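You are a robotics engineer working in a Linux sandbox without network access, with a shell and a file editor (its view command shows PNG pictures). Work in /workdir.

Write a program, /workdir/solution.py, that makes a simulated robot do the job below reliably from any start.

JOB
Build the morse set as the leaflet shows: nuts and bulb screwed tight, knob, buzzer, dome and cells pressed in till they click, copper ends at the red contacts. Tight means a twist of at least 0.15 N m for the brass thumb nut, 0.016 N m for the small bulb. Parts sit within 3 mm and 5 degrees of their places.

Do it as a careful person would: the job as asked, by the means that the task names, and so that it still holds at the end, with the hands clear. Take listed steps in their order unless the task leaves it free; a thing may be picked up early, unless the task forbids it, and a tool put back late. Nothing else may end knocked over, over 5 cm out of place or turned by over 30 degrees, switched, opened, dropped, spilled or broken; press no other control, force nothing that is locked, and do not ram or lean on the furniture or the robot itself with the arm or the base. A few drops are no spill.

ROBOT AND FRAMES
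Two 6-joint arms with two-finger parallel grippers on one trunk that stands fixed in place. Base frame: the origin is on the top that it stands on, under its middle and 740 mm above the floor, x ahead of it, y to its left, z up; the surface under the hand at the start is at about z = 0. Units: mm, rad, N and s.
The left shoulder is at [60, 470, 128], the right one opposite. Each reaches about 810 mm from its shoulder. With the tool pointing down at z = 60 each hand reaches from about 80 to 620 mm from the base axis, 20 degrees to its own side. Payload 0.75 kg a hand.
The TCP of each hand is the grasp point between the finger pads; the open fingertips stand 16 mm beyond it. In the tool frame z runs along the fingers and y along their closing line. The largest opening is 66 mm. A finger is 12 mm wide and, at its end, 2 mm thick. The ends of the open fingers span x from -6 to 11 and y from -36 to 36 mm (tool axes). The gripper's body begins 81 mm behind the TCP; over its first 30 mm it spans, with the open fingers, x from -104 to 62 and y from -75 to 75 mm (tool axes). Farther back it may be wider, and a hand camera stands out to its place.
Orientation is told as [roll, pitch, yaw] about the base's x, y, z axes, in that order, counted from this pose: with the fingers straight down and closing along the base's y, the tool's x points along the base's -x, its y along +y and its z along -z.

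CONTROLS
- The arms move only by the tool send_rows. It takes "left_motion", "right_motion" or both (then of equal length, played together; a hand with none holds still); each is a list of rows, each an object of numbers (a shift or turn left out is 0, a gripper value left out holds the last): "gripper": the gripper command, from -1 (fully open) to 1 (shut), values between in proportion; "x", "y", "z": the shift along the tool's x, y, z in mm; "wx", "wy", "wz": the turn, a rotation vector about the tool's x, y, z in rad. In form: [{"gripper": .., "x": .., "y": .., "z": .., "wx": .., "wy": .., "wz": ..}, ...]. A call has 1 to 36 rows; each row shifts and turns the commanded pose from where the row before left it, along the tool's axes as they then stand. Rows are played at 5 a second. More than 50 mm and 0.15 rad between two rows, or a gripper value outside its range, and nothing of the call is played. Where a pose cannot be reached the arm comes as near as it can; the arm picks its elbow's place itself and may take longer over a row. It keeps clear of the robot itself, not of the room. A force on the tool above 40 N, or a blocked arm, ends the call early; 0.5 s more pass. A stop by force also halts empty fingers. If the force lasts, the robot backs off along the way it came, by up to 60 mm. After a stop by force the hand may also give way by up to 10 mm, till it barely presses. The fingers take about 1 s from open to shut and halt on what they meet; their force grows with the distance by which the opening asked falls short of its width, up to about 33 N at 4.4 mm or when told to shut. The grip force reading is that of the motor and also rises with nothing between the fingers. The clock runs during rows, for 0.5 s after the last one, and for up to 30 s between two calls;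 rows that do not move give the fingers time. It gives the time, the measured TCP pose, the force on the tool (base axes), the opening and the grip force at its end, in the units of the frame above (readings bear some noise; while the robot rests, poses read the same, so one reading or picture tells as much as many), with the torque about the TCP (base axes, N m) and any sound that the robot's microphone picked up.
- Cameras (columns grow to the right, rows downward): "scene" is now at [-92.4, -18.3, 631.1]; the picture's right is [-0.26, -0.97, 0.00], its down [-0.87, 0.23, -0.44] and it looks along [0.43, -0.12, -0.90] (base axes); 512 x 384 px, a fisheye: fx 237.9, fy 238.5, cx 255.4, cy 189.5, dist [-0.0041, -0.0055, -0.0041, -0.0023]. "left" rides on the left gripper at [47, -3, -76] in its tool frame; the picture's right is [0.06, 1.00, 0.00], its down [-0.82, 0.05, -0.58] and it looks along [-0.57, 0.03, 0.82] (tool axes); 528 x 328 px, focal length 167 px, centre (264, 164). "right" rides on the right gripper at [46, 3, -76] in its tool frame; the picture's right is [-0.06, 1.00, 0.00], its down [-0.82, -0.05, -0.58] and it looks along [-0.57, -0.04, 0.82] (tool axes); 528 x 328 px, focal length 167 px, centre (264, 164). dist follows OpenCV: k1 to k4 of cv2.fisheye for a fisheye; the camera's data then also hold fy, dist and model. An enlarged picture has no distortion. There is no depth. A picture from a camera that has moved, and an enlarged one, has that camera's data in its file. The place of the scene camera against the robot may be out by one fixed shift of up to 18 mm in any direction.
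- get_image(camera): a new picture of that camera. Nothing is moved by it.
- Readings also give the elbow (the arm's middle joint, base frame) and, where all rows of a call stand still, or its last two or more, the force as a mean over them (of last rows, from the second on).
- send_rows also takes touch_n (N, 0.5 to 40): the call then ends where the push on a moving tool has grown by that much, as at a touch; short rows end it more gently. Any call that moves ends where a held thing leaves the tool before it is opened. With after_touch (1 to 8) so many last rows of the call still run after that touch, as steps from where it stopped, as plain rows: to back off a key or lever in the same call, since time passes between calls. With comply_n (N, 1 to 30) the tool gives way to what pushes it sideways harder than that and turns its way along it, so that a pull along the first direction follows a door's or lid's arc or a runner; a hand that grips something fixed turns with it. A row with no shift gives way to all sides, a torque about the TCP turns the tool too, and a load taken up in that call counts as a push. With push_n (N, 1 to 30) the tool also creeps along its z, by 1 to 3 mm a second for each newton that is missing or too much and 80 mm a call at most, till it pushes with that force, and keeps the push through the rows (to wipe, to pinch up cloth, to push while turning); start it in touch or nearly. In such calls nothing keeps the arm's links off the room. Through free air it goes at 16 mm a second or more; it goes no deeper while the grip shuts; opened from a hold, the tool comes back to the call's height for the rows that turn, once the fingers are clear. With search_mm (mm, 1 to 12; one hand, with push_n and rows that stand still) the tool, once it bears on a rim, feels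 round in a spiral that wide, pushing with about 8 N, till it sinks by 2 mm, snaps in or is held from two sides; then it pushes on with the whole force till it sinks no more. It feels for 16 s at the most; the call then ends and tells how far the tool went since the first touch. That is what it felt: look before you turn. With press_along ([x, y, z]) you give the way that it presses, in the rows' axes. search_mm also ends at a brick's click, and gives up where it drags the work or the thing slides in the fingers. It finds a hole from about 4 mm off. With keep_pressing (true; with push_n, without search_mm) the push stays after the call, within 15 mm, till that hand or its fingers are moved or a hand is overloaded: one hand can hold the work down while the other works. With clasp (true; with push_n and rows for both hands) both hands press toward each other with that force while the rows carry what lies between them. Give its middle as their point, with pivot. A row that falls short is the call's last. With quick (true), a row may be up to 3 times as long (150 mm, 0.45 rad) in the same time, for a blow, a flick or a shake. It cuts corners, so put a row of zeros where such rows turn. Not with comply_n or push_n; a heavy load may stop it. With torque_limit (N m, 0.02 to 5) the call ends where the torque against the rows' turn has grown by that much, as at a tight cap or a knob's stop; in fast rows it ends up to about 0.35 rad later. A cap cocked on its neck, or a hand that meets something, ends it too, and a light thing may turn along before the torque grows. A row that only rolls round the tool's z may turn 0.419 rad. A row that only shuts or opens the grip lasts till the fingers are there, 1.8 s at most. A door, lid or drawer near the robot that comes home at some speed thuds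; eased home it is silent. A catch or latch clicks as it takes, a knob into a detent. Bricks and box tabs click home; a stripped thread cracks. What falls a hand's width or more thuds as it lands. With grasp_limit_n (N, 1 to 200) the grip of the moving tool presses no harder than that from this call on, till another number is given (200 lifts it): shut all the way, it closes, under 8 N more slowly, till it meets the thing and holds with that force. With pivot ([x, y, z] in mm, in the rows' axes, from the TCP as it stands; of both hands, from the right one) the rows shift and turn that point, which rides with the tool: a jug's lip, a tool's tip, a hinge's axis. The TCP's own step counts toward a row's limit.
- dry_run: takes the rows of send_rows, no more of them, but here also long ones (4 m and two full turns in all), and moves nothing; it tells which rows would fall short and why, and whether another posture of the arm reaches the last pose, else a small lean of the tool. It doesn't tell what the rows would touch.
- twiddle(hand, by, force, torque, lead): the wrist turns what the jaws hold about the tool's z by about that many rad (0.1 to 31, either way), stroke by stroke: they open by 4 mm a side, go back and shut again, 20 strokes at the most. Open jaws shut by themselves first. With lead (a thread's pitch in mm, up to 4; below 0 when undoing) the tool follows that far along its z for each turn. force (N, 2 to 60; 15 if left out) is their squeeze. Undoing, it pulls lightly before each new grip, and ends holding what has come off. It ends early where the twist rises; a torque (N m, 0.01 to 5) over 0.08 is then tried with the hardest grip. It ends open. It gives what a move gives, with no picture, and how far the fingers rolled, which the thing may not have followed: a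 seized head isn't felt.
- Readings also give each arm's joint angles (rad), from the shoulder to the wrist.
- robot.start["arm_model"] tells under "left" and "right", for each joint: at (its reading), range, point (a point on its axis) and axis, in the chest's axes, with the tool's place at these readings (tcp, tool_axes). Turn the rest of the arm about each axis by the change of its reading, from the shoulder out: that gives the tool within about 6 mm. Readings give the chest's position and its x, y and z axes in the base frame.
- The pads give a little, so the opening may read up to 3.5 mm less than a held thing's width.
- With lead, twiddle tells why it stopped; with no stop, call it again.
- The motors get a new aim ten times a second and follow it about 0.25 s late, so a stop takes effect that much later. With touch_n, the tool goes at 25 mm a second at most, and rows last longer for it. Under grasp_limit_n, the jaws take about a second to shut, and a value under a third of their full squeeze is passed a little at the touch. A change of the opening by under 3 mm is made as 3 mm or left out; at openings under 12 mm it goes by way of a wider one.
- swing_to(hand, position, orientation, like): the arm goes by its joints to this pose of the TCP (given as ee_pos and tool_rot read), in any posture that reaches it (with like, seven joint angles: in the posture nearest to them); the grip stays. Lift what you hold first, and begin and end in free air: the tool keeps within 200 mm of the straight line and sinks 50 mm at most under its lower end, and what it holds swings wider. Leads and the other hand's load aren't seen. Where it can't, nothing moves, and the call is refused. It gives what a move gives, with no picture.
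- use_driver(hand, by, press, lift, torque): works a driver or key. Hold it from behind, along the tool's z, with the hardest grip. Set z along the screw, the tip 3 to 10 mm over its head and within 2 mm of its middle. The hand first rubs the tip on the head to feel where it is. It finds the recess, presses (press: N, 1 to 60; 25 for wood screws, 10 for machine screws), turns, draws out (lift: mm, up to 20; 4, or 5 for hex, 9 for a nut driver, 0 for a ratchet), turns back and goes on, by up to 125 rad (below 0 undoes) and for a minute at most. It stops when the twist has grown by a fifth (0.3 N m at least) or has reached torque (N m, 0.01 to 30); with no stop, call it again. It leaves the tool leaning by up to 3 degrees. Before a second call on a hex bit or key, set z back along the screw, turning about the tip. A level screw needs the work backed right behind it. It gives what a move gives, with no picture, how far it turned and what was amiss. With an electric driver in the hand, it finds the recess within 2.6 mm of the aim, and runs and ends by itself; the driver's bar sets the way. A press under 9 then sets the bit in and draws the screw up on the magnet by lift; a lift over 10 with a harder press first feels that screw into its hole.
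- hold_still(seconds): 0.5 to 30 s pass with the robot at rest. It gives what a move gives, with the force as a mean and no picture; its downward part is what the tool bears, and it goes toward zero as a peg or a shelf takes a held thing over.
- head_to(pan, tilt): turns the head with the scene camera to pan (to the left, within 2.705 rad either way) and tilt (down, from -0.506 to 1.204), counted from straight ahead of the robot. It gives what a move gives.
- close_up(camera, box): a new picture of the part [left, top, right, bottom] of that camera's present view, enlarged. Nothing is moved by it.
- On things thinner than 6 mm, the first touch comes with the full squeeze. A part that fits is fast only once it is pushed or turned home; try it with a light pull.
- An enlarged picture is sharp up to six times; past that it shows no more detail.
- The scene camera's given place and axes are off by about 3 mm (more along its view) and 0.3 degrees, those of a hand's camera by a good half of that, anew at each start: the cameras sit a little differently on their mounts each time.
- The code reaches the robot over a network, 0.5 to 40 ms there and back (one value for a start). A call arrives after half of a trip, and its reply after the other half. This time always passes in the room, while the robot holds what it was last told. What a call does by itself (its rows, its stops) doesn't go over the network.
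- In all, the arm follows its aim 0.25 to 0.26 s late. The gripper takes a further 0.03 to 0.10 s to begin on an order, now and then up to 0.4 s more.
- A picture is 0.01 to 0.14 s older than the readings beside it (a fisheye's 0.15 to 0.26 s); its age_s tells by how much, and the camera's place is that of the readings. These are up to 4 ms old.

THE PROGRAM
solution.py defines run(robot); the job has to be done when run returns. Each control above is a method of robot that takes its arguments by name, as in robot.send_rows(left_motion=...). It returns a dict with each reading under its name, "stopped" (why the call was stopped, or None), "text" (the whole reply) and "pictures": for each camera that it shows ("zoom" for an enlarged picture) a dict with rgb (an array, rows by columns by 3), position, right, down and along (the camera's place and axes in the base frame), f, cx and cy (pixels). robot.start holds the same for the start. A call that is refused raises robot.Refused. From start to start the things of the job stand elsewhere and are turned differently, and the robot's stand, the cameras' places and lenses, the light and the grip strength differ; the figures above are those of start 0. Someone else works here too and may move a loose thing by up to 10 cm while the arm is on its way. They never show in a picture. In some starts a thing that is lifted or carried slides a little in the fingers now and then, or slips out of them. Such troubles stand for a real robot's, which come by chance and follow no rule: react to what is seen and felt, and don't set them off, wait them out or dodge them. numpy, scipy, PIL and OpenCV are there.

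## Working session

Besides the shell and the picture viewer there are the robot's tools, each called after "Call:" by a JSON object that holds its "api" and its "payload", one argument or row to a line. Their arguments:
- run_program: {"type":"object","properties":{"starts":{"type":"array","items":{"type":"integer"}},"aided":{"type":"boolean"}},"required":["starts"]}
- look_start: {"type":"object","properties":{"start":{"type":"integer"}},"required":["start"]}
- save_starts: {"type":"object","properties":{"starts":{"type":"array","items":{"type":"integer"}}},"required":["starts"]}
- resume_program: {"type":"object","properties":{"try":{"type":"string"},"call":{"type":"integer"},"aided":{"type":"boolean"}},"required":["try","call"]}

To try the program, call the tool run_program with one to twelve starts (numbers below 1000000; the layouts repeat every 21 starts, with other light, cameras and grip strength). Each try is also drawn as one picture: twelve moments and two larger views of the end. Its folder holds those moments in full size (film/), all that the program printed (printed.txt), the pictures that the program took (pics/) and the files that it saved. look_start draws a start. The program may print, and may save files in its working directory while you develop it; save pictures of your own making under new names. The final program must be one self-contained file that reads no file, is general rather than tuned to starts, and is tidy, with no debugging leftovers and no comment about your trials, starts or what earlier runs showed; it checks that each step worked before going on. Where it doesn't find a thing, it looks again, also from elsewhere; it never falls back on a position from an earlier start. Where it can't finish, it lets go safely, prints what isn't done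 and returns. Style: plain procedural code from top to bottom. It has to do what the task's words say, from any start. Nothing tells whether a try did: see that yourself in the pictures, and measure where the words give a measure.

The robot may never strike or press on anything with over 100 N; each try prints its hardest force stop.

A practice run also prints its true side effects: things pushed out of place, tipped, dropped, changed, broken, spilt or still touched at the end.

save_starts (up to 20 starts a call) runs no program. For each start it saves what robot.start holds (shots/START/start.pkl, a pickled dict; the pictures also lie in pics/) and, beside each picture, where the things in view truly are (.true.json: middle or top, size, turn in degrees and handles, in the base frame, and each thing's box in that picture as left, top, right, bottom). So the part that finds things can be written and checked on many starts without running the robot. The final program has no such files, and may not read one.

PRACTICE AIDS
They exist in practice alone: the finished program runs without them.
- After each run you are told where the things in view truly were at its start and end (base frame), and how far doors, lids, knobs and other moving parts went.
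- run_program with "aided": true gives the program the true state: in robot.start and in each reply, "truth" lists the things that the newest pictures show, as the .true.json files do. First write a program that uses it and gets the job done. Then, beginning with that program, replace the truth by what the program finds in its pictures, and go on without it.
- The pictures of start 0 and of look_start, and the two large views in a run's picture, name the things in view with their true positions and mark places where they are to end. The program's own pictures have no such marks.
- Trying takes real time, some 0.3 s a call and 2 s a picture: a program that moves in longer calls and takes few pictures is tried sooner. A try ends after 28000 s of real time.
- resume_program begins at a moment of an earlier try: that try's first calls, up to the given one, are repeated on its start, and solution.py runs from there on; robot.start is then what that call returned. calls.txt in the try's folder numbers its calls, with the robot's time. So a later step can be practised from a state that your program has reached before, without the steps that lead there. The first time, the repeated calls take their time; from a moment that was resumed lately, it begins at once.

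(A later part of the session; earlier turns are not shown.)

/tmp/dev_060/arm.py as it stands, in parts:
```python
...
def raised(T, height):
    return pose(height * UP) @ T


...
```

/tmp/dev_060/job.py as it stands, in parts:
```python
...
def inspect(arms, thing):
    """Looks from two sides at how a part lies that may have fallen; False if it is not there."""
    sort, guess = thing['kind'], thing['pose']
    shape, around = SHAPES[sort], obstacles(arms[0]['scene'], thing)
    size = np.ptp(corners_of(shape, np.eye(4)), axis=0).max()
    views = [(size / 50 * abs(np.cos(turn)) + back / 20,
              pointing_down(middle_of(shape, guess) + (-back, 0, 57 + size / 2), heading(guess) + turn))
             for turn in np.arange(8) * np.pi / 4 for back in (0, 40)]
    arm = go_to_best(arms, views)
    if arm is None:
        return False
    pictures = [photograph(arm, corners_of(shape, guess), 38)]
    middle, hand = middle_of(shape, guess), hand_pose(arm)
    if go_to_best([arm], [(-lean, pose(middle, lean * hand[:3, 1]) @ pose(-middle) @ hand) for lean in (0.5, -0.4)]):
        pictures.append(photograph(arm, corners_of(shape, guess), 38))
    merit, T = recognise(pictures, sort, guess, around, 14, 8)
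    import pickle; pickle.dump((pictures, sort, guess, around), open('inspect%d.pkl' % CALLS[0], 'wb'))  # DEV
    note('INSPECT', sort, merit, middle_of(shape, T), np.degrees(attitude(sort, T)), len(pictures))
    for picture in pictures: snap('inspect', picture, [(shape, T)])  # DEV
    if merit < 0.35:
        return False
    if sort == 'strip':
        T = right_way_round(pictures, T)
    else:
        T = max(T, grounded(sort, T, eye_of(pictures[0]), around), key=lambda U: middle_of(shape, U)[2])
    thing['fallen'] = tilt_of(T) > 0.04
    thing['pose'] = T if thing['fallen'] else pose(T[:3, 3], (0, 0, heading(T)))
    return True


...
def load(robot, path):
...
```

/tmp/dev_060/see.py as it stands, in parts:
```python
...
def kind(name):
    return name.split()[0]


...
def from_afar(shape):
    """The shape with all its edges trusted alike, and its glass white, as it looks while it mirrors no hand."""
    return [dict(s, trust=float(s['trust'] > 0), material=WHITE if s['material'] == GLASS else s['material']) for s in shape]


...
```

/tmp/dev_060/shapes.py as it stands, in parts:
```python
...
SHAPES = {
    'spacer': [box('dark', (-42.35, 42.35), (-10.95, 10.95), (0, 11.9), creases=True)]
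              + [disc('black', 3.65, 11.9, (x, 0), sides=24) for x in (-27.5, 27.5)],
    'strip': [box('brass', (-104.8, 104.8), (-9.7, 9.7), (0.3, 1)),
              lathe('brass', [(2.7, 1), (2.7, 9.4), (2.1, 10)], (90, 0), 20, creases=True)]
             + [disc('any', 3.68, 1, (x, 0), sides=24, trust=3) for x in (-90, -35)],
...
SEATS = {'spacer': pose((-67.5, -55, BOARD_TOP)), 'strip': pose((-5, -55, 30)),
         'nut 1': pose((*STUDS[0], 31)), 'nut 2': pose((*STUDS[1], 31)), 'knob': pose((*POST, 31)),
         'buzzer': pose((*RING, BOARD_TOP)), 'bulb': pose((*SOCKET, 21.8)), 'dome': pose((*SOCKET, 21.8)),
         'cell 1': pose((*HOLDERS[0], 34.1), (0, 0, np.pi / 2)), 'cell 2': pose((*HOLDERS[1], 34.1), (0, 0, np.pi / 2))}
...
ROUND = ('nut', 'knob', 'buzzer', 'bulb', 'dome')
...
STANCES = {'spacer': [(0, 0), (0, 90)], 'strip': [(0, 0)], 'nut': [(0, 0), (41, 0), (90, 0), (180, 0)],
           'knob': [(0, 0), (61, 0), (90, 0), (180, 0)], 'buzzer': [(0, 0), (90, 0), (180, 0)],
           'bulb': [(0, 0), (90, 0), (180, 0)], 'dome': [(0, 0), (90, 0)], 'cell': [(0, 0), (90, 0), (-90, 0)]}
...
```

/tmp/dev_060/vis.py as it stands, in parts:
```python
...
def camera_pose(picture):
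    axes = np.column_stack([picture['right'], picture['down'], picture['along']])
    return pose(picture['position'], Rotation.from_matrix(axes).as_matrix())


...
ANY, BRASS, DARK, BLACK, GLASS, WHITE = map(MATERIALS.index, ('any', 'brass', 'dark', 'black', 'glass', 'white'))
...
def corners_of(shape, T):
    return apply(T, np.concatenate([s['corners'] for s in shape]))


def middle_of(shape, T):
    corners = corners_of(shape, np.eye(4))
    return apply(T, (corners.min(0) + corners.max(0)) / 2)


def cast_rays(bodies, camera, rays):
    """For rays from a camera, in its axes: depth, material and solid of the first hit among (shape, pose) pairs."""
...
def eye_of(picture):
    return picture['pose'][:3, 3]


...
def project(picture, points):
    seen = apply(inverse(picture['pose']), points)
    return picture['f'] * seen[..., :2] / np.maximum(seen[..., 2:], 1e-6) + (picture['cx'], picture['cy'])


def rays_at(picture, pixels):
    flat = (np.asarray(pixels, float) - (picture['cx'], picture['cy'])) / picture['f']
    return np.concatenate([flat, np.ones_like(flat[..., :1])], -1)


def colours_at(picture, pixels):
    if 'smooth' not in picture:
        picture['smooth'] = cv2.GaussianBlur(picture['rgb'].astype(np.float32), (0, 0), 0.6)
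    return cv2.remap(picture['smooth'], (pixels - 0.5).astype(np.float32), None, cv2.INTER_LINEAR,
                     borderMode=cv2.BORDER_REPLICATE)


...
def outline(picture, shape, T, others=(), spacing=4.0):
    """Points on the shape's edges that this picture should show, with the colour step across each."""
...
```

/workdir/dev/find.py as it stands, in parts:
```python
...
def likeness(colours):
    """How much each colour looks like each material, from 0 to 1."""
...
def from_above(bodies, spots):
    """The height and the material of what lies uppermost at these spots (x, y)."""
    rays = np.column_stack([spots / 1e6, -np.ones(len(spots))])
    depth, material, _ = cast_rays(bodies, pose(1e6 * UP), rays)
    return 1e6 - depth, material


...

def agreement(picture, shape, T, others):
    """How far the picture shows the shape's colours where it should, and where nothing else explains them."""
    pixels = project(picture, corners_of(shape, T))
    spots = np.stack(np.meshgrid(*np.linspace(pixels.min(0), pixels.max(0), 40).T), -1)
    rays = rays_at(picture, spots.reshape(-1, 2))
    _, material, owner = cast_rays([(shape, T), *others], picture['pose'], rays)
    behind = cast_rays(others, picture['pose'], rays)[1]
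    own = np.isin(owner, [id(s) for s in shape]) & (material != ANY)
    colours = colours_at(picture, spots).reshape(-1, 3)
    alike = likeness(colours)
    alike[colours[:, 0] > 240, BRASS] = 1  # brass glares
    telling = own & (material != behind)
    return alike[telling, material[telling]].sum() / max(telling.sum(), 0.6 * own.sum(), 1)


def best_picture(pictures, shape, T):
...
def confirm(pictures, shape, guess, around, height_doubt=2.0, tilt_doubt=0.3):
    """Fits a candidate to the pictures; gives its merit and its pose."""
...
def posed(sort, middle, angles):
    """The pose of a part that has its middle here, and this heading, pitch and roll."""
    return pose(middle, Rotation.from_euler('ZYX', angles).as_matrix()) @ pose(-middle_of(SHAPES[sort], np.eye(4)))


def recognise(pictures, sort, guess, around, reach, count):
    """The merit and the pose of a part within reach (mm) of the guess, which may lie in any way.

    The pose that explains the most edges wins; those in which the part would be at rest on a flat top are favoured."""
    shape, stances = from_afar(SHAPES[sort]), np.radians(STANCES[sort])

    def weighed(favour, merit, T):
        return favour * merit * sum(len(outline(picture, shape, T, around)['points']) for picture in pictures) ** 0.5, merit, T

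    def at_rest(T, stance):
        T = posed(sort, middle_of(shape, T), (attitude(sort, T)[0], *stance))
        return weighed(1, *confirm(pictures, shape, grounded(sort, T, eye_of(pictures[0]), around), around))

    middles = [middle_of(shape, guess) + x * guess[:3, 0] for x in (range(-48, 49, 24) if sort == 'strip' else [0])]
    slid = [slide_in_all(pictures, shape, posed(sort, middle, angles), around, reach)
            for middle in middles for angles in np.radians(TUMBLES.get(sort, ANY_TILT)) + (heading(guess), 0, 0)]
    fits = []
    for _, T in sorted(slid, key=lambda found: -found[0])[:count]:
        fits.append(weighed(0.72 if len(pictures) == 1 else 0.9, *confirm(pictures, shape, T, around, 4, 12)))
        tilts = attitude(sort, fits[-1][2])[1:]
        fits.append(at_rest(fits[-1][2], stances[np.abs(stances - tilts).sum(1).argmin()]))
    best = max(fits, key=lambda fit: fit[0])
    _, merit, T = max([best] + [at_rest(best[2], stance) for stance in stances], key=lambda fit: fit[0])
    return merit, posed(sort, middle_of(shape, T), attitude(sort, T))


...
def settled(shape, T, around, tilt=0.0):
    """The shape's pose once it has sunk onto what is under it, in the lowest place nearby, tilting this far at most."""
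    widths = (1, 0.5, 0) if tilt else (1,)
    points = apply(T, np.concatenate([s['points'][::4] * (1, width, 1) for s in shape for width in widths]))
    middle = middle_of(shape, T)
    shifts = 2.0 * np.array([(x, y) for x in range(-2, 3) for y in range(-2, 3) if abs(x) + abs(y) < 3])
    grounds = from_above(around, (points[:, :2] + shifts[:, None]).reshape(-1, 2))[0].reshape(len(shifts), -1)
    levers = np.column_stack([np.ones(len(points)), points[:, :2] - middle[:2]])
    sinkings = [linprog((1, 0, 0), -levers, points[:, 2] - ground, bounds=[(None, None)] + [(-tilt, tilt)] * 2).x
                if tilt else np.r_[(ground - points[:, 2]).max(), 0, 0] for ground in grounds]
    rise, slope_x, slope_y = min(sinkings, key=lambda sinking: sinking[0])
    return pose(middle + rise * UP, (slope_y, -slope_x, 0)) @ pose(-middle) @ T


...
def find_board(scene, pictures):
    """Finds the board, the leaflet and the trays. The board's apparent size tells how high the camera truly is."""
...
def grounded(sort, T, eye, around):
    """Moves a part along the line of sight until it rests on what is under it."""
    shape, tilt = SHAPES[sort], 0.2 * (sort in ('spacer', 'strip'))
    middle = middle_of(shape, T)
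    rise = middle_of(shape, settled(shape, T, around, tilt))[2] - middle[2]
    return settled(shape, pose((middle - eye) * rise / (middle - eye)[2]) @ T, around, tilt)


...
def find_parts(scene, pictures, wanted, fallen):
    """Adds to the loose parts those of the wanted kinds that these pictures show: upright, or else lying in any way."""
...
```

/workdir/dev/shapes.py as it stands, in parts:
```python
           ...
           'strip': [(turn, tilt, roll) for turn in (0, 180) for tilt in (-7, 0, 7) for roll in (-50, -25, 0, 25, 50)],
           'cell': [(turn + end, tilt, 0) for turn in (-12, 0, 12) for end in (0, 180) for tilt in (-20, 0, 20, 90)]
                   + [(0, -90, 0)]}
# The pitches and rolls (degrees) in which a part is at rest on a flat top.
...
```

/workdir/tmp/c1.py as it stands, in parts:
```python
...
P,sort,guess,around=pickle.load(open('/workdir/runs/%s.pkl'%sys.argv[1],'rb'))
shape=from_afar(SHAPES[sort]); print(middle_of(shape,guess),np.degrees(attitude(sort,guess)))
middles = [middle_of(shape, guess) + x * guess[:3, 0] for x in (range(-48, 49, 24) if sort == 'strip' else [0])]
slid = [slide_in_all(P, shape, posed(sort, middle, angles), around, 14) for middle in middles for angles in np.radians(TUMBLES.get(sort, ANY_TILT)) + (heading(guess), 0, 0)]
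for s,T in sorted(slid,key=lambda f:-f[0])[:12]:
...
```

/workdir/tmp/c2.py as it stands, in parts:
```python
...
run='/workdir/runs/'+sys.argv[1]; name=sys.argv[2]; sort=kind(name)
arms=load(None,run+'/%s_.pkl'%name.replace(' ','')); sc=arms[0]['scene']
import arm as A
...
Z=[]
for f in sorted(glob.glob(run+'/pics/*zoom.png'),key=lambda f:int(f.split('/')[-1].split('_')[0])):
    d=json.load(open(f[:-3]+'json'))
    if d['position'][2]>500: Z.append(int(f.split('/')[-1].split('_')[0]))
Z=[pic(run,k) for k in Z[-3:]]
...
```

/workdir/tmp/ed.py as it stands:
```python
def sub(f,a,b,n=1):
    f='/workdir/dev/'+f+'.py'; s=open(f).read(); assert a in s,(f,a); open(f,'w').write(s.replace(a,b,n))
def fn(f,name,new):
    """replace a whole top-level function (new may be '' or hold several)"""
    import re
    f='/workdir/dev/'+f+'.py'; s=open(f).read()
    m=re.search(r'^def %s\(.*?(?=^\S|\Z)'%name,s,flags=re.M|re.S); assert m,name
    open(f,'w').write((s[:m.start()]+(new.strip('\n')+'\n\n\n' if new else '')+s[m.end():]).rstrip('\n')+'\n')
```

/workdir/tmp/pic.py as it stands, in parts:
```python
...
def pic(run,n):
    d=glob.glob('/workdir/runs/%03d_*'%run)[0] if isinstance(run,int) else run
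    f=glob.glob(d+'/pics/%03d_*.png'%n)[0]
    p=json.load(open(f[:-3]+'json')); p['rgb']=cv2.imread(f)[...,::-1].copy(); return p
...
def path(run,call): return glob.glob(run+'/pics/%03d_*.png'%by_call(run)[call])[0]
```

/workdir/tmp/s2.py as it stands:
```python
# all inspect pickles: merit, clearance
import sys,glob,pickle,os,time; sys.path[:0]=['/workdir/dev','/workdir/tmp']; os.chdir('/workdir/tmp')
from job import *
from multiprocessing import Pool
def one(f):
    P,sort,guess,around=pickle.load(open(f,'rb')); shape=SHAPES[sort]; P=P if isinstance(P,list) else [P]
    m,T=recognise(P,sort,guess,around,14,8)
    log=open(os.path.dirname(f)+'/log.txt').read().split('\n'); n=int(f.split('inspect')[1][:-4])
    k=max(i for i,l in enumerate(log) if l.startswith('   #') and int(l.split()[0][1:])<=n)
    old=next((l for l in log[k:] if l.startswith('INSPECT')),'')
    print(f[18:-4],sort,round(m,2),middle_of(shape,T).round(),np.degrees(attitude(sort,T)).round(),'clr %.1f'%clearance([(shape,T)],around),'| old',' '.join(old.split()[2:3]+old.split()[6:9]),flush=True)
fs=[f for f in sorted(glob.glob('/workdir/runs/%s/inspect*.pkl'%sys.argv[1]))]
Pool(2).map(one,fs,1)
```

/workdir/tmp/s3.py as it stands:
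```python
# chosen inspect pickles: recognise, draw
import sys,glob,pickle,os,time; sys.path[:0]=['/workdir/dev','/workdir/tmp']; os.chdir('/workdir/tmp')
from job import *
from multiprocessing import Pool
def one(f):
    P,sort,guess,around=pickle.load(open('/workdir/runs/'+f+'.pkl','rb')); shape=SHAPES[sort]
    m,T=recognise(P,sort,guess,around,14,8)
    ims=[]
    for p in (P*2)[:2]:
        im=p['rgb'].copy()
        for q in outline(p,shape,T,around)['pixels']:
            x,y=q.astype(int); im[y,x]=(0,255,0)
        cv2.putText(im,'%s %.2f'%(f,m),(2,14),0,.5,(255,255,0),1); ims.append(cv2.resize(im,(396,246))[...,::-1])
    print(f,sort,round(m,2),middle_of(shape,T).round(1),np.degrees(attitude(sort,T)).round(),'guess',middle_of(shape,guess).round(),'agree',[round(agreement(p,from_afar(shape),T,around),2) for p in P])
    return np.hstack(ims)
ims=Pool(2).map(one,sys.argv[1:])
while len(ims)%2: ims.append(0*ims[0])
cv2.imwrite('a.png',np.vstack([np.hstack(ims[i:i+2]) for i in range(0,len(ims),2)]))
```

View /workdir/tmp/a.png

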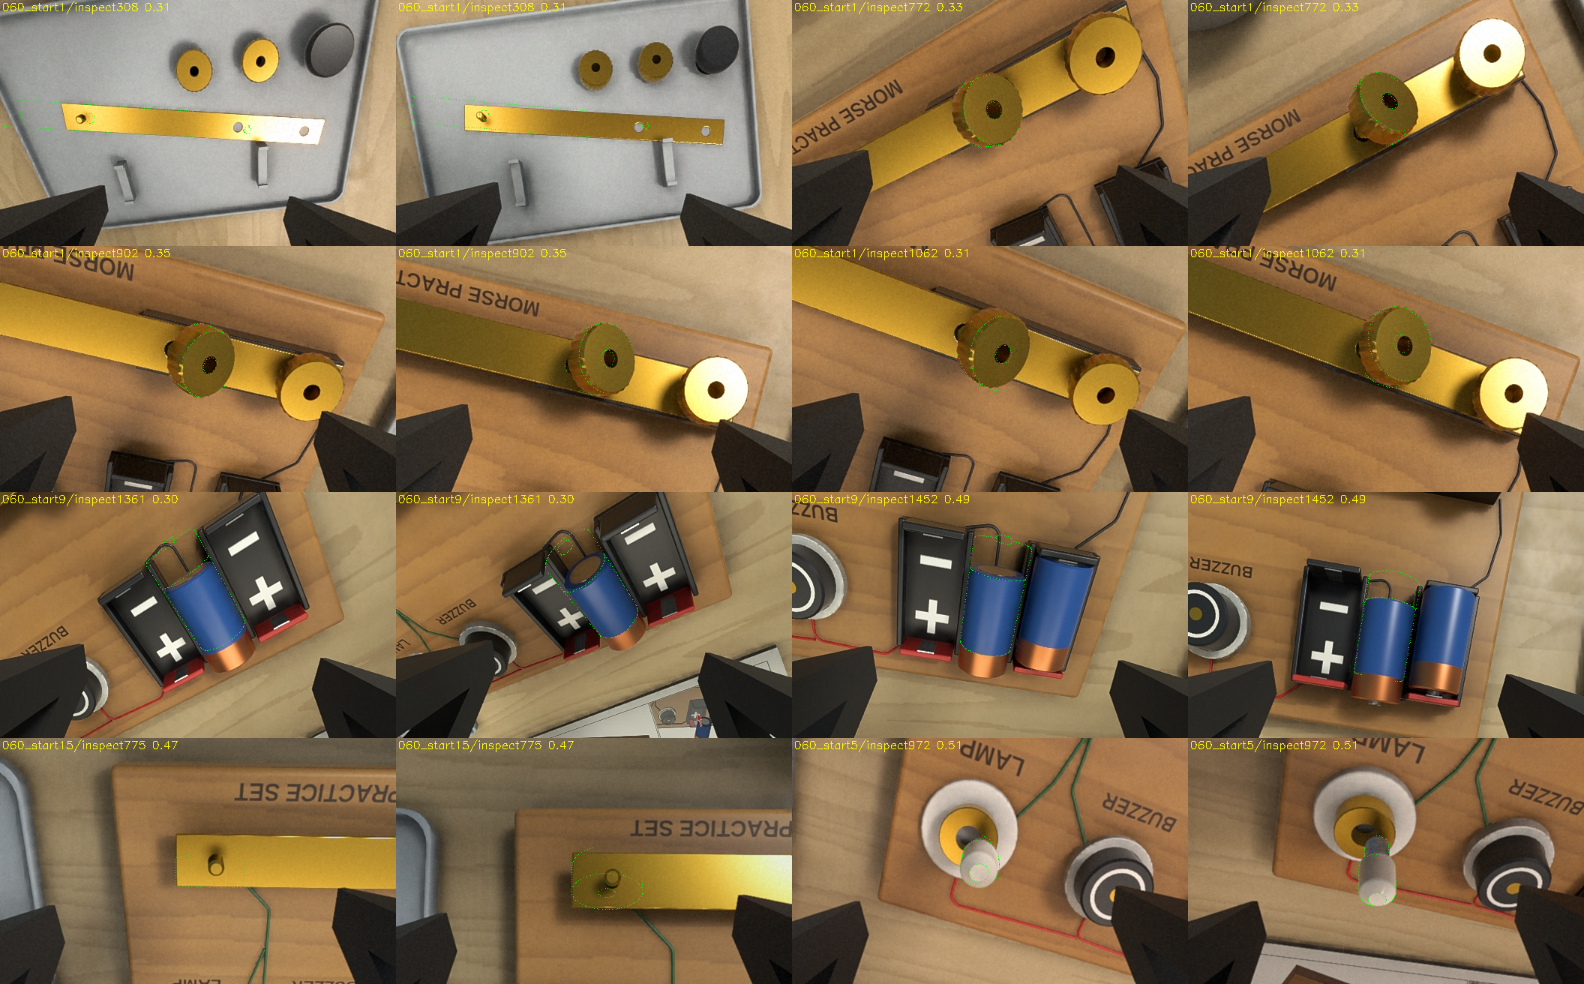

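```bash
cd /workdir/tmp; cat > e1.py <<'E'
from ed import *
fn('find', 'agreement', '''
def agreement(picture, shape, T, others):
    """How far the picture shows the shape's colours. Where it is hidden, or like what is behind it, that tells little."""
    pixels = project(picture, corners_of(shape, T))
    spots = np.stack(np.meshgrid(*np.linspace(pixels.min(0), pixels.max(0), 40).T), -1)
    rays = rays_at(picture, spots.reshape(-1, 2))
    (depth, material, _), (other_depth, behind, _) = (cast_rays(bodies, picture['pose'], rays) for bodies in ([(shape, T)], others))
    colours = colours_at(picture, spots).reshape(-1, 3)
    alike = likeness(colours)
    alike[colours[:, 0] > 240, BRASS] = 1  # brass glares
    own = np.isfinite(depth) & (material != ANY)
    alike = alike[own, material[own]]
    scores = np.where((other_depth < depth - 1.5)[own], 0.35, alike * np.where((material == behind)[own], 0.35, 1))
    return scores.mean() if own.any() else 0.0
''')
sub('find', """    middles = [middle_of(shape, guess) + x * guess[:3, 0] for x in (range(-48, 49, 24) if sort == 'strip' else [0])]
""", """    shifts = {'strip': range(-48, 49, 24), 'cell': (-12, 0, 12)}.get(sort, [0])
    middles = [middle_of(shape, guess) + x * guess[:3, 0] for x in shifts]
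""")
E
python e1.py; grep -n "def cast_rays" -A28 ../dev/vis.py; cat c1.py; OMP_NUM_THREADS=1 python s3.py 060_start1/inspect{308,772,902,1062} 060_start9/inspect{1361,1452} 060_start15/inspect{775,653,843,592} | sed 's/np.float64//g'
```

```text
125:def cast_rays(bodies, camera, rays):
126-    """For rays from a camera, in its axes: depth, material and solid of the first hit among (shape, pose) pairs."""
127-    depth = np.full(len(rays), np.inf)
128-    material = np.full(len(rays), ANY)
129-    owner = np.full(len(rays), -1)
130-    for shape, T in bodies:
131-        local = inverse(T) @ camera
132-        eye, way = local[:3, 3], rays @ local[:3, :3].T
133-        direction = unit(way)
134-        for s in shape:
135-            to = s['middle'] - eye
136-            near = np.flatnonzero(to @ to - (direction @ to) ** 2 < s['radius'] ** 2)
137-            if not len(near):
138-                continue
139-            slope = way[near] @ s['planes'][:, :3].T
140-            slope[np.abs(slope) < 1e-12] = 1e-12
141-            t = -(s['planes'][:, :3] @ eye + s['planes'][:, 3]) / slope
142-            enter, leave = np.where(slope < 0, t, 0).max(1), np.where(slope > 0, t, np.inf).min(1)
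143-            hit = (enter < leave) & (enter < depth[near])
144-            depth[near[hit]], material[near[hit]], owner[near[hit]] = enter[hit], s['material'], id(s)
145-    return depth, material, owner
146-
147-
148-# ---------------------------------------------------------------- fitting a shape to pictures
149-
150-def eye_of(picture):
151-    return picture['pose'][:3, 3]
152-
153-
import sys,glob,pickle,os; sys.path[:0]=['/workdir/dev','/workdir/tmp']; os.chdir('/workdir/tmp')
from job import *
P,sort,guess,around=pickle.load(open('/workdir/runs/%s.pkl'%sys.argv[1],'rb'))
shape=from_afar(SHAPES[sort]); print(middle_of(shape,guess),np.degrees(attitude(sort,guess)))
middles = [middle_of(shape, guess) + x * guess[:3, 0] for x in (range(-48, 49, 24) if sort == 'strip' else [0])]
slid = [slide_in_all(P, shape, posed(sort, middle, angles), around, 14) for middle in middles for angles in np.radians(TUMBLES.get(sort, ANY_TILT)) + (heading(guess), 0, 0)]
for s,T in sorted(slid,key=lambda f:-f[0])[:12]:
    m,U=confirm(P,shape,T,around,4,12)
    print(round(s,2),middle_of(shape,T).round(1),np.degrees(attitude(sort,T)).round(),'->',round(m,2),middle_of(shape,U).round(1),np.degrees(attitude(sort,U)).round(),[len(outline(p,shape,U,around)['points']) for p in P],[round(agreement(p,shape,U,around),2) for p in P])
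060_start1/inspect308 strip 0.32 [205.  221.2  10.2] [169.   2.  -0.] guess [156. 230.   9.] agree [(0.63), (0.6)]
060_start1/inspect772 nut 0.41 [126.9  37.1  42.3] [100.  41.   0.] guess [131.  37.  40.] agree [(0.45), (0.46)]
060_start15/inspect775 nut 0.45 [ 102.1 -133.9   22.2] [ 3. 94.  0.] guess [  96. -137.   43.] agree [(0.79), (0.79)]
060_start15/inspect653 nut 0.46 [ 101.2 -134.1   23.8] [ 3. 95.  0.] guess [  96. -137.   43.] agree [(0.78), (0.78)]
060_start1/inspect902 nut 0.42 [126.3  38.2  42.3] [97. 32.  0.] guess [130.  37.  41.] agree [(0.46), (0.47)]
060_start1/inspect1062 nut 0.38 [127.3  39.2  43.6] [123.  27.   0.] guess [134.  39.  43.] agree [(0.45), (0.45)]
060_start9/inspect1361 cell 0.4 [196.4  16.9  18.3] [-134.   75.    0.] guess [187.  20.  50.] agree [(0.64), (0.59)]
060_start9/inspect1452 cell 0.28 [187.9  17.3  38.9] [171.   0.   0.] guess [187.  18.  50.] agree [(0.63), (0.68)]
060_start15/inspect843 nut 0.47 [ 101.9 -134.1   22.4] [ 3. 95.  0.] guess [  96. -137.   43.] agree [(0.77), (0.78)]
060_start15/inspect592 nut 0.4 [ 196.7 -132.5   22. ] [ -2. 153.   0.] guess [ 184. -137.   44.] agree [(0.63), (0.54)]
```

```bash
cd /workdir/tmp; OMP_NUM_THREADS=1 python c1.py 060_start1/inspect308 | sed 's/np.float64//g'; sed -i "s/^middles = .*/middles = [middle_of(shape, guess) + x * guess[:3, 0] for x in {'strip': range(-48, 49, 24), 'cell': (-12, 0, 12)}.get(sort, [0])]/" c1.py;  OMP_NUM_THREADS=1 python c1.py 060_start9/inspect1452 | sed 's/np.float64//g'; sed -n 150,296p ../dev/vis.py
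```

```text
[155.64043923 229.94400359   8.85000001] [-1.05910397e+01  7.06088103e-12 -9.30877105e-13]
1.64 [149.7 232.3   2.7] [-11.  -7.   0.] -> 0.2 [159.3 230.4   2.5] [-10.  -2.   2.] [21, 18] [(0.36), (0.36)]
1.61 [149.5 230.    1.2] [-11.  -7.  25.] -> 0.31 [157.6 231.    0.7] [-11.  -5.  13.] [35, 39] [(0.45), (0.44)]
1.57 [156.3 231.3   7.5] [-11.  -0.   0.] -> 0.39 [158.8 230.5   7.3] [-10.   1.  -1.] [85, 82] [(0.75), (0.69)]
1.55 [212.8 220.5   1.1] [169.  -7.   0.] -> 0.18 [214.  218.4   0.9] [168.  -4.  -5.] [28, 40] [(0.41), (0.42)]
1.55 [138.5 234.3   2.4] [-11.  -7.   0.] -> 0.11 [143.8 233.4   2.4] [-10.  -4.   0.] [33, 33] [(0.49), (0.47)]
1.51 [139.6 232.3   1.3] [-11.  -7.  25.] -> 0.01 [142.8 232.8   1.7] [-8. -8. 25.] [70, 71] [(0.47), (0.56)]
1.5 [119.  238.1   1.3] [-11.  -7.   0.] -> 0.05 [121.4 237.4   1. ] [-10.  -4.  -0.] [19, 20] [(0.4), (0.4)]
1.49 [198.7 221.1   7.4] [169.  -7. -25.] -> 0.29 [196.7 222.4   4.7] [169.   0. -21.] [64, 71] [(0.44), (0.45)]
1.48 [149.6 234.6   0.6] [-11.  -7. -25.] -> 0.23 [154.1 232.4   0.7] [-11.  -2. -15.] [16, 16] [(0.36), (0.35)]
1.48 [155.3 231.4   8. ] [169.  -0.   0.] -> 0.62 [154.1 231.1   7.1] [170.  -0.  -0.] [25, 27] [(0.88), (0.88)]
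1.45 [149.7 232.3   2.7] [169.   7.   0.] -> 0.3 [154.5 232.8  -0.3] [167.  10.  -3.] [75, 75] [(0.55), (0.49)]
1.44 [155.1 230.3   4.2] [-11.   0.  25.] -> 0.35 [155.7 230.3   4.5] [-10.   2.  20.] [56, 59] [(0.48), (0.5)]
[187.20382033  17.6555289   49.54780256] [46.01346741 83.15915337  0.        ]
1.15 [192.7  16.1  29.5] [-45.  90.   0.] -> 0.25 [194.6  16.8  34.4] [20. 81.  0.] [79, 92] [(0.49), (0.59)]
1.14 [192.7  16.1  29.5] [56. 90.  0.] -> 0.24 [194.7  17.1  34.3] [-10.  82.  -0.] [78, 89] [(0.49), (0.6)]
1.11 [192.7  16.1  29.5] [18. 90.  0.] -> 0.25 [194.7  16.8  34.4] [22. 81. -0.] [81, 98] [(0.49), (0.59)]
1.11 [192.7  16.1  29.5] [-159.   90.    0.] -> 0.26 [194.7  16.8  34.3] [21. 81.  0.] [86, 93] [(0.49), (0.58)]
1.1 [192.7  16.1  29.5] [-120.   90.    0.] -> 0.24 [194.8  16.8  34.3] [21. 80.  0.] [79, 95] [(0.49), (0.58)]
1.09 [192.7  16.1  29.5] [63. 90.  0.] -> 0.25 [194.7  16.8  34.3] [21. 81. -0.] [81, 93] [(0.49), (0.58)]
0.79 [193.5  19.3  24.2] [-45.  90.   0.] -> 0.3 [194.8  17.6  22.1] [152.  82.  -0.] [59, 83] [(0.64), (0.51)]
0.79 [193.5  19.3  24.2] [56. 90.  0.] -> 0.29 [194.7  17.2  22.1] [159.  82.   0.] [60, 83] [(0.64), (0.51)]
0.79 [193.5  19.3  24.2] [-159.   90.    0.] -> 0.28 [194.9  18.2  21.9] [142.  81.  -0.] [60, 66] [(0.64), (0.51)]
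0.79 [193.5  19.3  24.2] [18. 90.  0.] -> 0.3 [194.3  17.4  22.3] [159.  81.   0.] [63, 80] [(0.65), (0.51)]
0.78 [193.5  19.3  24.2] [-120.   90.    0.] -> 0.27 [195.9  18.1  21.5] [127.  83.  -0.] [60, 62] [(0.62), (0.52)]
0.78 [193.5  19.3  24.2] [63. 90.  0.] -> 0.28 [195.1  17.8  22.1] [143.  83.   0.] [63, 72] [(0.64), (0.51)]
def eye_of(picture):
    return picture['pose'][:3, 3]


def depth_in(picture, points):
    return (points - eye_of(picture)) @ picture['pose'][:3, 2]


def project(picture, points):
    seen = apply(inverse(picture['pose']), points)
    return picture['f'] * seen[..., :2] / np.maximum(seen[..., 2:], 1e-6) + (picture['cx'], picture['cy'])


def rays_at(picture, pixels):
    flat = (np.asarray(pixels, float) - (picture['cx'], picture['cy'])) / picture['f']
    return np.concatenate([flat, np.ones_like(flat[..., :1])], -1)


def colours_at(picture, pixels):
    if 'smooth' not in picture:
        picture['smooth'] = cv2.GaussianBlur(picture['rgb'].astype(np.float32), (0, 0), 0.6)
    return cv2.remap(picture['smooth'], (pixels - 0.5).astype(np.float32), None, cv2.INTER_LINEAR,
                     borderMode=cv2.BORDER_REPLICATE)


def contrast(a, b):
    """The step from colour a to colour b, as brightness and two hues, whatever the light."""
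    return (b - a) / (a + b + 30) @ np.array([[0.33, 1, -0.5], [0.34, 0, 1], [0.33, -1, -0.5]], np.float32)


def outline(picture, shape, T, others=(), spacing=4.0):
    """Points on the shape's edges that this picture should show, with the colour step across each."""
    eye = apply(inverse(T), eye_of(picture))
    chosen = []
    for number, s in enumerate(shape):
        if s['trust'] > 0:
            facing = np.einsum('nij,nj->ni', s['normals'], eye - s['points']) > 0
            keep = np.flatnonzero((facing[:, 0] != facing[:, 1]) | (s['sharp'] & facing[:, 0]))
            labels = np.tile((number, s['trust']), (len(keep), 1))
            chosen.append(np.column_stack([s['points'][keep], s['tangents'][keep], labels]))
    chosen = np.concatenate(chosen)
    points = apply(T, chosen[:, :3])
    pixels, far = project(picture, points), depth_in(picture, points)
    along = project(picture, points + 0.1 * chosen[:, 3:6] @ T[:3, :3].T) - pixels
    size = picture['rgb'].shape[1::-1]
    keep = np.flatnonzero((far > 15) & (pixels > 4).all(1) & (pixels < np.subtract(size, 4)).all(1)
                          & (np.linalg.norm(along, axis=1) > 0.02 * picture['f'] / np.abs(far)))
    across = unit(along)[:, ::-1] * (1, -1)
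    cells = np.column_stack([pixels // spacing, chosen[:, 6], chosen[:, 2] // 1.5])[keep]
    keep = keep[np.unique(cells, axis=0, return_index=True)[1]]
    chosen, far, pixels, across = chosen[keep], far[keep], pixels[keep], across[keep]
    reach = np.maximum(1.0, 0.25 * picture['f'] / far)[:, None] * across
    rays = rays_at(picture, np.concatenate([pixels - reach, pixels + reach, pixels]))
    depth, material, owner = (v.reshape(3, -1) for v in cast_rays([(shape, T), *others], picture['pose'], rays))
    own = owner[:2] == np.array([id(s) for s in shape])[chosen[:, 6].astype(int)]
    alike = material[0] == material[1]
    keep = own.any(0) & (depth[2] > far - 1.0) & (own.all(0) | ~alike)
    step = contrast(PALETTE[material[0]], PALETTE[material[1]])
    step[(material[:2] == BRASS).any(0), 0] *= 0.4
    step[alike | np.isin(material[:2], (ANY, GLASS)).any(0)] = 0
    return {'points': chosen[keep, :3], 'pixels': pixels[keep], 'across': across[keep], 'step': unit(step[keep]),
            'trust': chosen[keep, 7] * np.where(alike[keep], 0.5, 1), 'depth': far[keep]}


def edge_strength(change, step):
    expected = step.any(-1)
    return np.where(expected, (change * step).sum(-1), np.linalg.norm(change, axis=-1))


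def find_edges(picture, marks, reach):
    """For each outline point: how far across the picture's edge lies (pixels), and how clear it is."""
    offsets = np.arange(-np.ceil(reach) - 3, np.ceil(reach) + 3.1, 0.5)
    line = marks['pixels'][:, None] + offsets[:, None] * marks['across'][:, None]
    side = marks['across'][:, None, ::-1] * (1, -1)
    profile = sum(colours_at(picture, line + k * side) for k in (-1, 0, 1)) / 3
    before, after = profile[:, :-4], profile[:, 4:]
    strength = edge_strength(contrast(before, after), marks['step'][:, None])
    steep = strength * (before + after + 30).mean(-1)
    offsets = offsets[2:-2]
    peak = (steep[:, 1:-1] >= steep[:, :-2]) & (steep[:, 1:-1] > steep[:, 2:])
    merit = peak * np.tanh(strength[:, 1:-1] / 0.25) * np.exp(-0.7 * (offsets[1:-1] / reach) ** 2)
    best, row = merit.argmax(1) + 1, np.arange(len(merit))
    low, mid, high = (steep[row, best + k] for k in (-1, 0, 1))
    shift = offsets[best] + 0.25 * np.clip((high - low) / np.maximum(2 * mid - low - high, 1e-6), -1, 1)
    return shift, np.clip((strength[row, best] - 0.025) / 0.08, 0, 1) * (merit.max(1) > 0)


def edge_slopes(picture, marks, T):
    """How each outline point moves across its edge for each of the six steps of the pose."""
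    in_camera = inverse(picture['pose']) @ T
    seen = apply(in_camera, marks['points'])
    lean = -(marks['across'] * seen[:, :2]).sum(1) / seen[:, 2]
    pull = (np.column_stack([marks['across'], lean]) * picture['f'] / seen[:, 2:]) @ in_camera[:3, :3]
    return np.column_stack([pull, np.cross(marks['points'], pull)])


def fit_shape(pictures, shape, guess, spread, others=(), reaches=(4, 2, 1, 0.6, 0.6), start=None):
    """Fits a shape's pose to pictures; those from different places cannot agree quite so closely.

    spread is the covariance of the guess; reaches are the search widths in mm.
    Gives the pose, the share of its outline that was found, and the fit's information matrix."""
    T = guess if start is None else start
    prior = np.linalg.inv(spread)
    slack = 0.12 + 0.003 * np.linalg.norm(eye_of(pictures[0]) - eye_of(pictures[-1]))
    share, information = 0.0, np.zeros((6, 6))
    for reach in reaches:
        slopes, shifts, weights, noise, width, trust = [], [], [], [], [], []
        for picture in pictures:
            marks = outline(picture, shape, T, others)
            if len(marks['points']):
                scale = picture['f'] / marks['depth']
                pixels = max(1.5, reach * np.median(scale))
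                shift, clear = find_edges(picture, marks, pixels)
                slopes.append(edge_slopes(picture, marks, T))
                shifts.append(shift)
                weights.append(clear * marks['trust'])
                trust.append(marks['trust'])
                noise.append(np.hypot(0.45, slack * scale))
                width.append(np.full(len(shift), pixels))
        if not slopes:
            return T, 0.0, information
        J, shift, weight, noise, width, trust = map(np.concatenate, (slopes, shifts, weights, noise, width, trust))
        step, offset = np.zeros(6), gap(guess, T)
        for soften in (1.0, 0.7, 0.5, 0.35, 0.25, 0.2):
            scale = np.maximum(noise, soften * width)
            w = weight / (1 + ((shift - J @ step) / scale) ** 2) ** 2 / (2 * np.maximum(noise, 0.1 * width)) ** 2
            information = J.T @ (w[:, None] * J)
            step = np.linalg.solve(information + prior, J.T @ (w * shift) - prior @ offset)
        share = ((weight > 0.3 * trust) * trust * (np.abs(shift - J @ step) < 2.2 * noise)).sum() / trust.sum()
        T = nudged(T, step)
    return T, share, information


def slide_shape(picture, shape, T, reach, others=(), stride=1.5):
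    """The pose after the shift across the view, of up to reach pixels, that fits best; and its score."""
    marks = outline(picture, shape, T, others)
    if len(marks['points']) < 8:
        return T, 0.0
    some = np.linspace(0, len(marks['points']) - 1, min(250, len(marks['points']))).astype(int)
    grid = np.arange(-reach, reach + 0.1, stride)
    shifts = np.stack(np.meshgrid(grid, grid), -1).reshape(-1, 2)
    at, across = marks['pixels'][some, None] + shifts, 1.3 * stride * marks['across'][some, None]
    change = contrast(colours_at(picture, at - across), colours_at(picture, at + across))
    score = marks['trust'][some] @ np.tanh(edge_strength(change, marks['step'][some, None]) / 0.2)
    middle = marks['pixels'][some].mean(0)
    turn = np.cross(unit(rays_at(picture, middle)), unit(rays_at(picture, middle + shifts[score.argmax()])))
    return picture['pose'] @ pose(rotation=turn) @ inverse(picture['pose']) @ T, score.max() / marks['trust'][some].sum()
```

```bash
cd /workdir/tmp; cat > e1.py <<'E'
from ed import *
sub('find', """    shifts = {'strip': range(-48, 49, 24), 'cell': (-12, 0, 12)}.get(sort, [0])
    middles = [middle_of(shape, guess) + x * guess[:3, 0] for x in shifts]
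""", """    middles = [middle_of(shape, guess) + x * guess[:3, 0] for x in (range(-48, 49, 24) if sort == 'strip' else [0])]
""")
sub('shapes', """           'cell': [(turn + end, tilt, 0) for turn in (-12, 0, 12) for end in (0, 180) for tilt in (-20, 0, 20, 90)]
                   + [(0, -90, 0)]}""", """           'cell': [(turn, tilt, 0) for turn in range(0, 360, 12) for tilt in (-20, 0, 20)] + [(0, -90, 0), (0, 90, 0)]}""")
sub('find', """    shape, stances = from_afar(SHAPES[sort]), np.radians(STANCES[sort])

    def weighed(favour, merit, T):
        return favour * merit * sum(len(outline(picture, shape, T, around)['points']) for picture in pictures) ** 0.5, merit, T
""", """    shape, stances = from_afar(SHAPES[sort]), np.radians(STANCES[sort])
    behind = [(body, raised(T, -3)) for body, T in around]  # lowered, lest the ground hide a flat part

    def weighed(favour, merit, T):
        return favour * merit * sum(len(outline(picture, shape, T, behind)['points']) for picture in pictures) ** 0.5, merit, T
""")
sub('find', "grounded(sort, T, eye_of(pictures[0]), around), around))", "grounded(sort, T, eye_of(pictures[0]), around), behind))")
sub('find', "posed(sort, middle, angles), around, reach)", "posed(sort, middle, angles), behind, reach)")
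sub('find', "*confirm(pictures, shape, T, around, 4, 12)", "*confirm(pictures, shape, T, behind, 4, 12)")
E
python e1.py;  cp s2.out s2.old; time OMP_NUM_THREADS=1 timeout 570 python s2.py '060_*' > s2.out; wc -l s2.out; cat > s4.py <<'E'
import re,numpy as np
def rd(f):
    d={}
    for l in open(f):
        n=[float(x) for x in re.findall(r'-?\d+\.?\d*',l.split(' ',2)[2].split('|')[0])]; d[l.split()[0]]=(l.split()[1],np.array(n),l.split('|')[0])
    return d
a,b=rd('s2.old'),rd('s2.out')
for k in sorted(b):
    s,x,l=a[k]; _,y,m=b[k]
    ang=(x[4:7]-y[4:7]+180)%360-180
    if s in('nut','knob','buzzer','bulb','dome'): ang[0]*=abs(np.sin(np.radians(x[5])))
    if s=='spacer': ang[0]=(ang[0]+90)%180-90
    if np.abs(x[1:4]-y[1:4]).max()>2.1 or np.abs(ang).max()>8 or y[0]<0.45 or y[7]<-2.5: print(m,'<-',l.split(' ',2)[2])
print(np.mean([b[k][1][0]-a[k][1][0] for k in b]))
E
python s4.py
```

```text
123 s2.out
start1/inspect1062 nut 0.39 [127.  39.  44.] [110.  32.   0.] clr 2.3  <- 0.31 [127.  39.  44.] [123.  27.   0.] clr 1.0 
start1/inspect1132 nut 0.37 [128.  85.  41.] [-87.   5.   0.] clr -3.2  <- 0.16 [130.  82.  40.] [123.  22.   0.] clr -3.8 
start1/inspect308 strip 0.74 [155. 231.   7.] [-10.  -0.   0.] clr -2.0  <- 0.31 [205. 221.  10.] [169.   2.  -0.] clr -2.0 
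start1/inspect345 strip 0.73 [155. 231.   6.] [-11.  -0.   0.] clr -2.0  <- 0.57 [157. 230.   9.] [-11.  -0.  -0.] clr -1.2 
start1/inspect772 nut 0.42 [127.  37.  42.] [100.  41.   0.] clr 0.8  <- 0.33 [127.  37.  42.] [100.  41.   0.] clr 0.8 
start1/inspect842 nut 0.39 [129.  85.  41.] [-88.   5.   0.] clr -3.2  <- 0.18 [129.  83.  40.] [106.  13.   0.] clr -3.5 
start1/inspect902 nut 0.42 [127.  39.  44.] [112.  32.   0.] clr 2.3  <- 0.35 [126.  38.  42.] [97. 32.  0.] clr 1.1 
start1/inspect992 nut 0.35 [127.  37.  43.] [103.  41.   0.] clr 1.2  <- 0.31 [127.  39.  43.] [116.  25.   0.] clr 1.2 
start11/inspect311 strip 0.46 [302. 451.  15.] [15. -2. 20.] clr 3.1  <- 0.33 [300. 452.   9.] [15. -0. -0.] clr 3.8 
start11/inspect336 strip 0.34 [301. 451.   9.] [16.  0.  0.] clr 4.1  <- 0.31 [241. 434.  13.] [17. -4. 20.] clr -2.3 
start11/inspect393 strip 0.45 [302. 451.  15.] [15. -2. 20.] clr 3.8  <- 0.33 [301. 452.   9.] [15. -0. -0.] clr 4.5 
start11/inspect465 strip 0.45 [302. 451.  15.] [15. -2. 20.] clr 3.3  <- 0.34 [300. 452.   9.] [15. -0.  0.] clr 3.8 
start15/inspect103 spacer 0.04 [ 351. -106.   17.] [-53.  31. -36.] clr -13.5  <- 0.05 [ 348. -103.   19.] [-45.  37. -31.] clr -13.8 
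start15/inspect592 nut 0.28 [ 195. -132.   27.] [-149.  172.    0.] clr -4.1  <- 0.48 [ 197. -133.   22.] [ -2. 153.   0.] clr -8.0 
start15/inspect653 nut 0.43 [ 102. -134.   23.] [ 1. 94.  0.] clr -7.6  <- 0.56 [ 101. -134.   24.] [ 3. 95.  0.] clr -6.9 
start15/inspect714 nut 0.33 [ 102. -135.   33.] [-82. 100.   0.] clr -0.2  <- 0.44 [ 104. -134.   27.] [-176.  109.    0.] clr -4.6 
start15/inspect775 nut 0.3 [  98. -134.   29.] [  3. 122.   0.] clr -3.5  <- 0.47 [  99. -133.   41.] [ 4. 68.  0.] clr -0.5 
start15/inspect843 nut 0.45 [ 102. -134.   22.] [ 3. 95.  0.] clr -8.5  <- 0.56 [ 102. -134.   22.] [ 3. 95.  0.] clr -8.4 
start5/inspect203 strip 0.86 [158. 168.  19.] [-40.   7.  12.] clr -1.0  <- 0.86 [161. 166.  19.] [-40.   7.  12.] clr -0.9 
start5/inspect972 bulb 0.44 [ 214. -126.   46.] [-81.   0.   0.] clr 0.9  <- 0.51 [ 214. -126.   46.] [-71.   0.   0.] clr 0.9 
start9/inspect1361 cell 0.78 [199.  19.  32.] [-5. -0.  0.] clr -0.5  <- 0.3 [182.  21.  36.] [178.  -0.   0.] clr 0.9 
start9/inspect1452 cell 0.87 [200.  16.  32.] [-5.  0. -0.] clr -0.9  <- 0.49 [186.  18.  32.] [174.   0.   0.] clr -0.8 
0.01276422764227642
real	7m59.345s
user	14m3.905s
sys	1m29.191s
```

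```bash
cd /workdir/tmp; cat > e1.py <<'E'
from ed import *
sub('job', """    if merit < 0.35:
        return False
""", """    middle = middle_of(shape, T)
    if merit < 0.33 or from_above(around, middle[None, :2])[0][0] > middle[2]:
        return False
""")
sub('job', """    views = [(size / 50 * abs(np.cos(turn)) + back / 20,
""", """    views = [(size / 50 * abs(np.cos(turn * (1 + (sort in ROUND)))) + back / 20,
""")
E
python e1.py; cat > c3.py <<'E'
# offline survey at the dump RUN/name_.pkl with the zooms taken just before it
import sys,glob,pickle,os,json,time; sys.path[:0]=['/workdir/dev','/workdir/tmp']; os.chdir('/workdir/tmp')
from job import *
import find, plan
from pic import pic
from multiprocessing import Pool
def one(a):
    run,name=a.split(':'); run='/workdir/runs/'+run; sort=kind(name); out=[a]
    arms=load(None,run+'/%s_.pkl'%name.replace(' ','')); sc=arms[0]['scene']
    find.note=lambda *a: out.append(' '.join(str(np.round(x,2) if isinstance(x,(np.ndarray,float)) else x) for x in a)) if a[0]=='scene' and a[1]==sort else 0
    log=open(run+'/log.txt').read().split('STEP %s_'%name)[0]; n=log.count(' scene\n')
    Z=[]
    for f in sorted(glob.glob(run+'/pics/*zoom.png'),key=lambda f:int(f.split('/')[-1].split('_')[0])):
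        d=json.load(open(f[:-3]+'json'))
        if d['position'][2]>500: Z.append(int(f.split('/')[-1].split('_')[0]))
    first=[pic(run,k) for k in Z[:3]]; Z=[pic(run,k) for k in Z[n-3:n]]
    for z in Z+first: z['pose']=camera_pose(z)
    s0=dict(sc,fitted={}); find_board(s0,first); sc['light']=s0['light']
    find_board(sc,Z); sc['loose']=[t for t in sc['loose'] if t['kind']!=sort]; t=time.time()
    find_parts(sc,Z,[kind(n) for n in SEATS if kind(n)==sort and n not in sc['fitted']],True)
    out+=[l for l in log.split('\n')[-4:] if l.startswith('TRUTH')]
    print('\n   '.join(out),'  %.0f s'%(time.time()-t),flush=True)
Pool(2).map(one,sys.argv[1:],1)
E
OMP_NUM_THREADS=1 python c3.py '060_start1:nut 2' '060_start15:nut 2' '060_start1:cell 1' '060_start9:cell 1' '060_start9:cell 2' 060_start11:strip '060_start18:cell 2' '060_start18:nut 2'
```

```text
060_start15:nut 2
   scene nut 0.36 [86.86  9.43 41.31] [114.02  40.99   0.  ]
   TRUTH nut 2 [93.0, 2.0, 42.0] yaw 111.0 tilt 34
   TRUTH nut 2 [96.0, 48.0, 39.0] yaw 117.0 tilt 0   17 s
060_start1:nut 2
   scene nut 0.39 [125.77  37.72  41.31] [97.22 40.99  0.  ]
   TRUTH nut 2 [129.0, 81.0, 39.0] yaw -20.0 tilt 0
   TRUTH nut 2 [127.0, 35.0, 42.0] yaw 141.0 tilt 35   18 s
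060_start1:cell 1
   scene cell 0.72 [ 214.98 -338.39   16.89] [ 1.7745e+02 -2.0000e-02 -0.0000e+00]
   scene cell 0.7 [146.56  -4.09  40.22] [-170.13  -26.58    0.  ]
   TRUTH cell 1 [148.0, -7.0, 41.0] yaw -111.0 tilt 124
   TRUTH cell 1 [215.0, -341.0, 17.0] yaw 88.0 tilt 0   12 s
060_start9:cell 1
   scene cell 0.67 [ 223.16 -319.1    16.88] [-175.52   -0.      0.  ]
   scene cell 0.6 [201.91  20.56  32.37] [-5.65  0.    0.  ]
   TRUTH cell 1 [200.0, 17.0, 32.0] yaw -95.0 tilt 28
   TRUTH cell 1 [222.0, -322.0, 17.0] yaw 95.0 tilt 0   11 s
060_start9:cell 2
   scene cell 0.59 [201.77  17.7   32.35] [-6.02  0.    0.  ]
   TRUTH cell 2 [200.0, 14.0, 31.0] yaw -96.0 tilt 34
   TRUTH cell 2 [194.0, 43.0, 34.0] yaw -96.0 tilt 0   13 s
060_start11:strip
   scene strip 0.74 [160.5  264.38  20.85] [ 0.13 -0.   -0.  ]
   TRUTH strip [166.0, 264.0, 21.0] yaw 0.0 tilt 0   26 s
060_start18:cell 2
   scene cell 0.72 [  88.29 -236.28   16.88] [9.526e+01 1.000e-02 0.000e+00]
   TRUTH cell 2 [206.0, 90.0, 35.0] yaw -99.0 tilt 27
   TRUTH cell 2 [87.0, -234.0, 17.0] yaw 4.0 tilt 86   13 s
060_start18:nut 2
   scene nut 0.37 [106.85  86.81  52.77] [102.02   0.     0.  ]
   TRUTH nut 2 [128.0, 127.0, 20.0] yaw 149.0 tilt 58
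   TRUTH nut 2 [112.0, 91.0, 39.0] yaw 117.0 tilt 0   18 s
```

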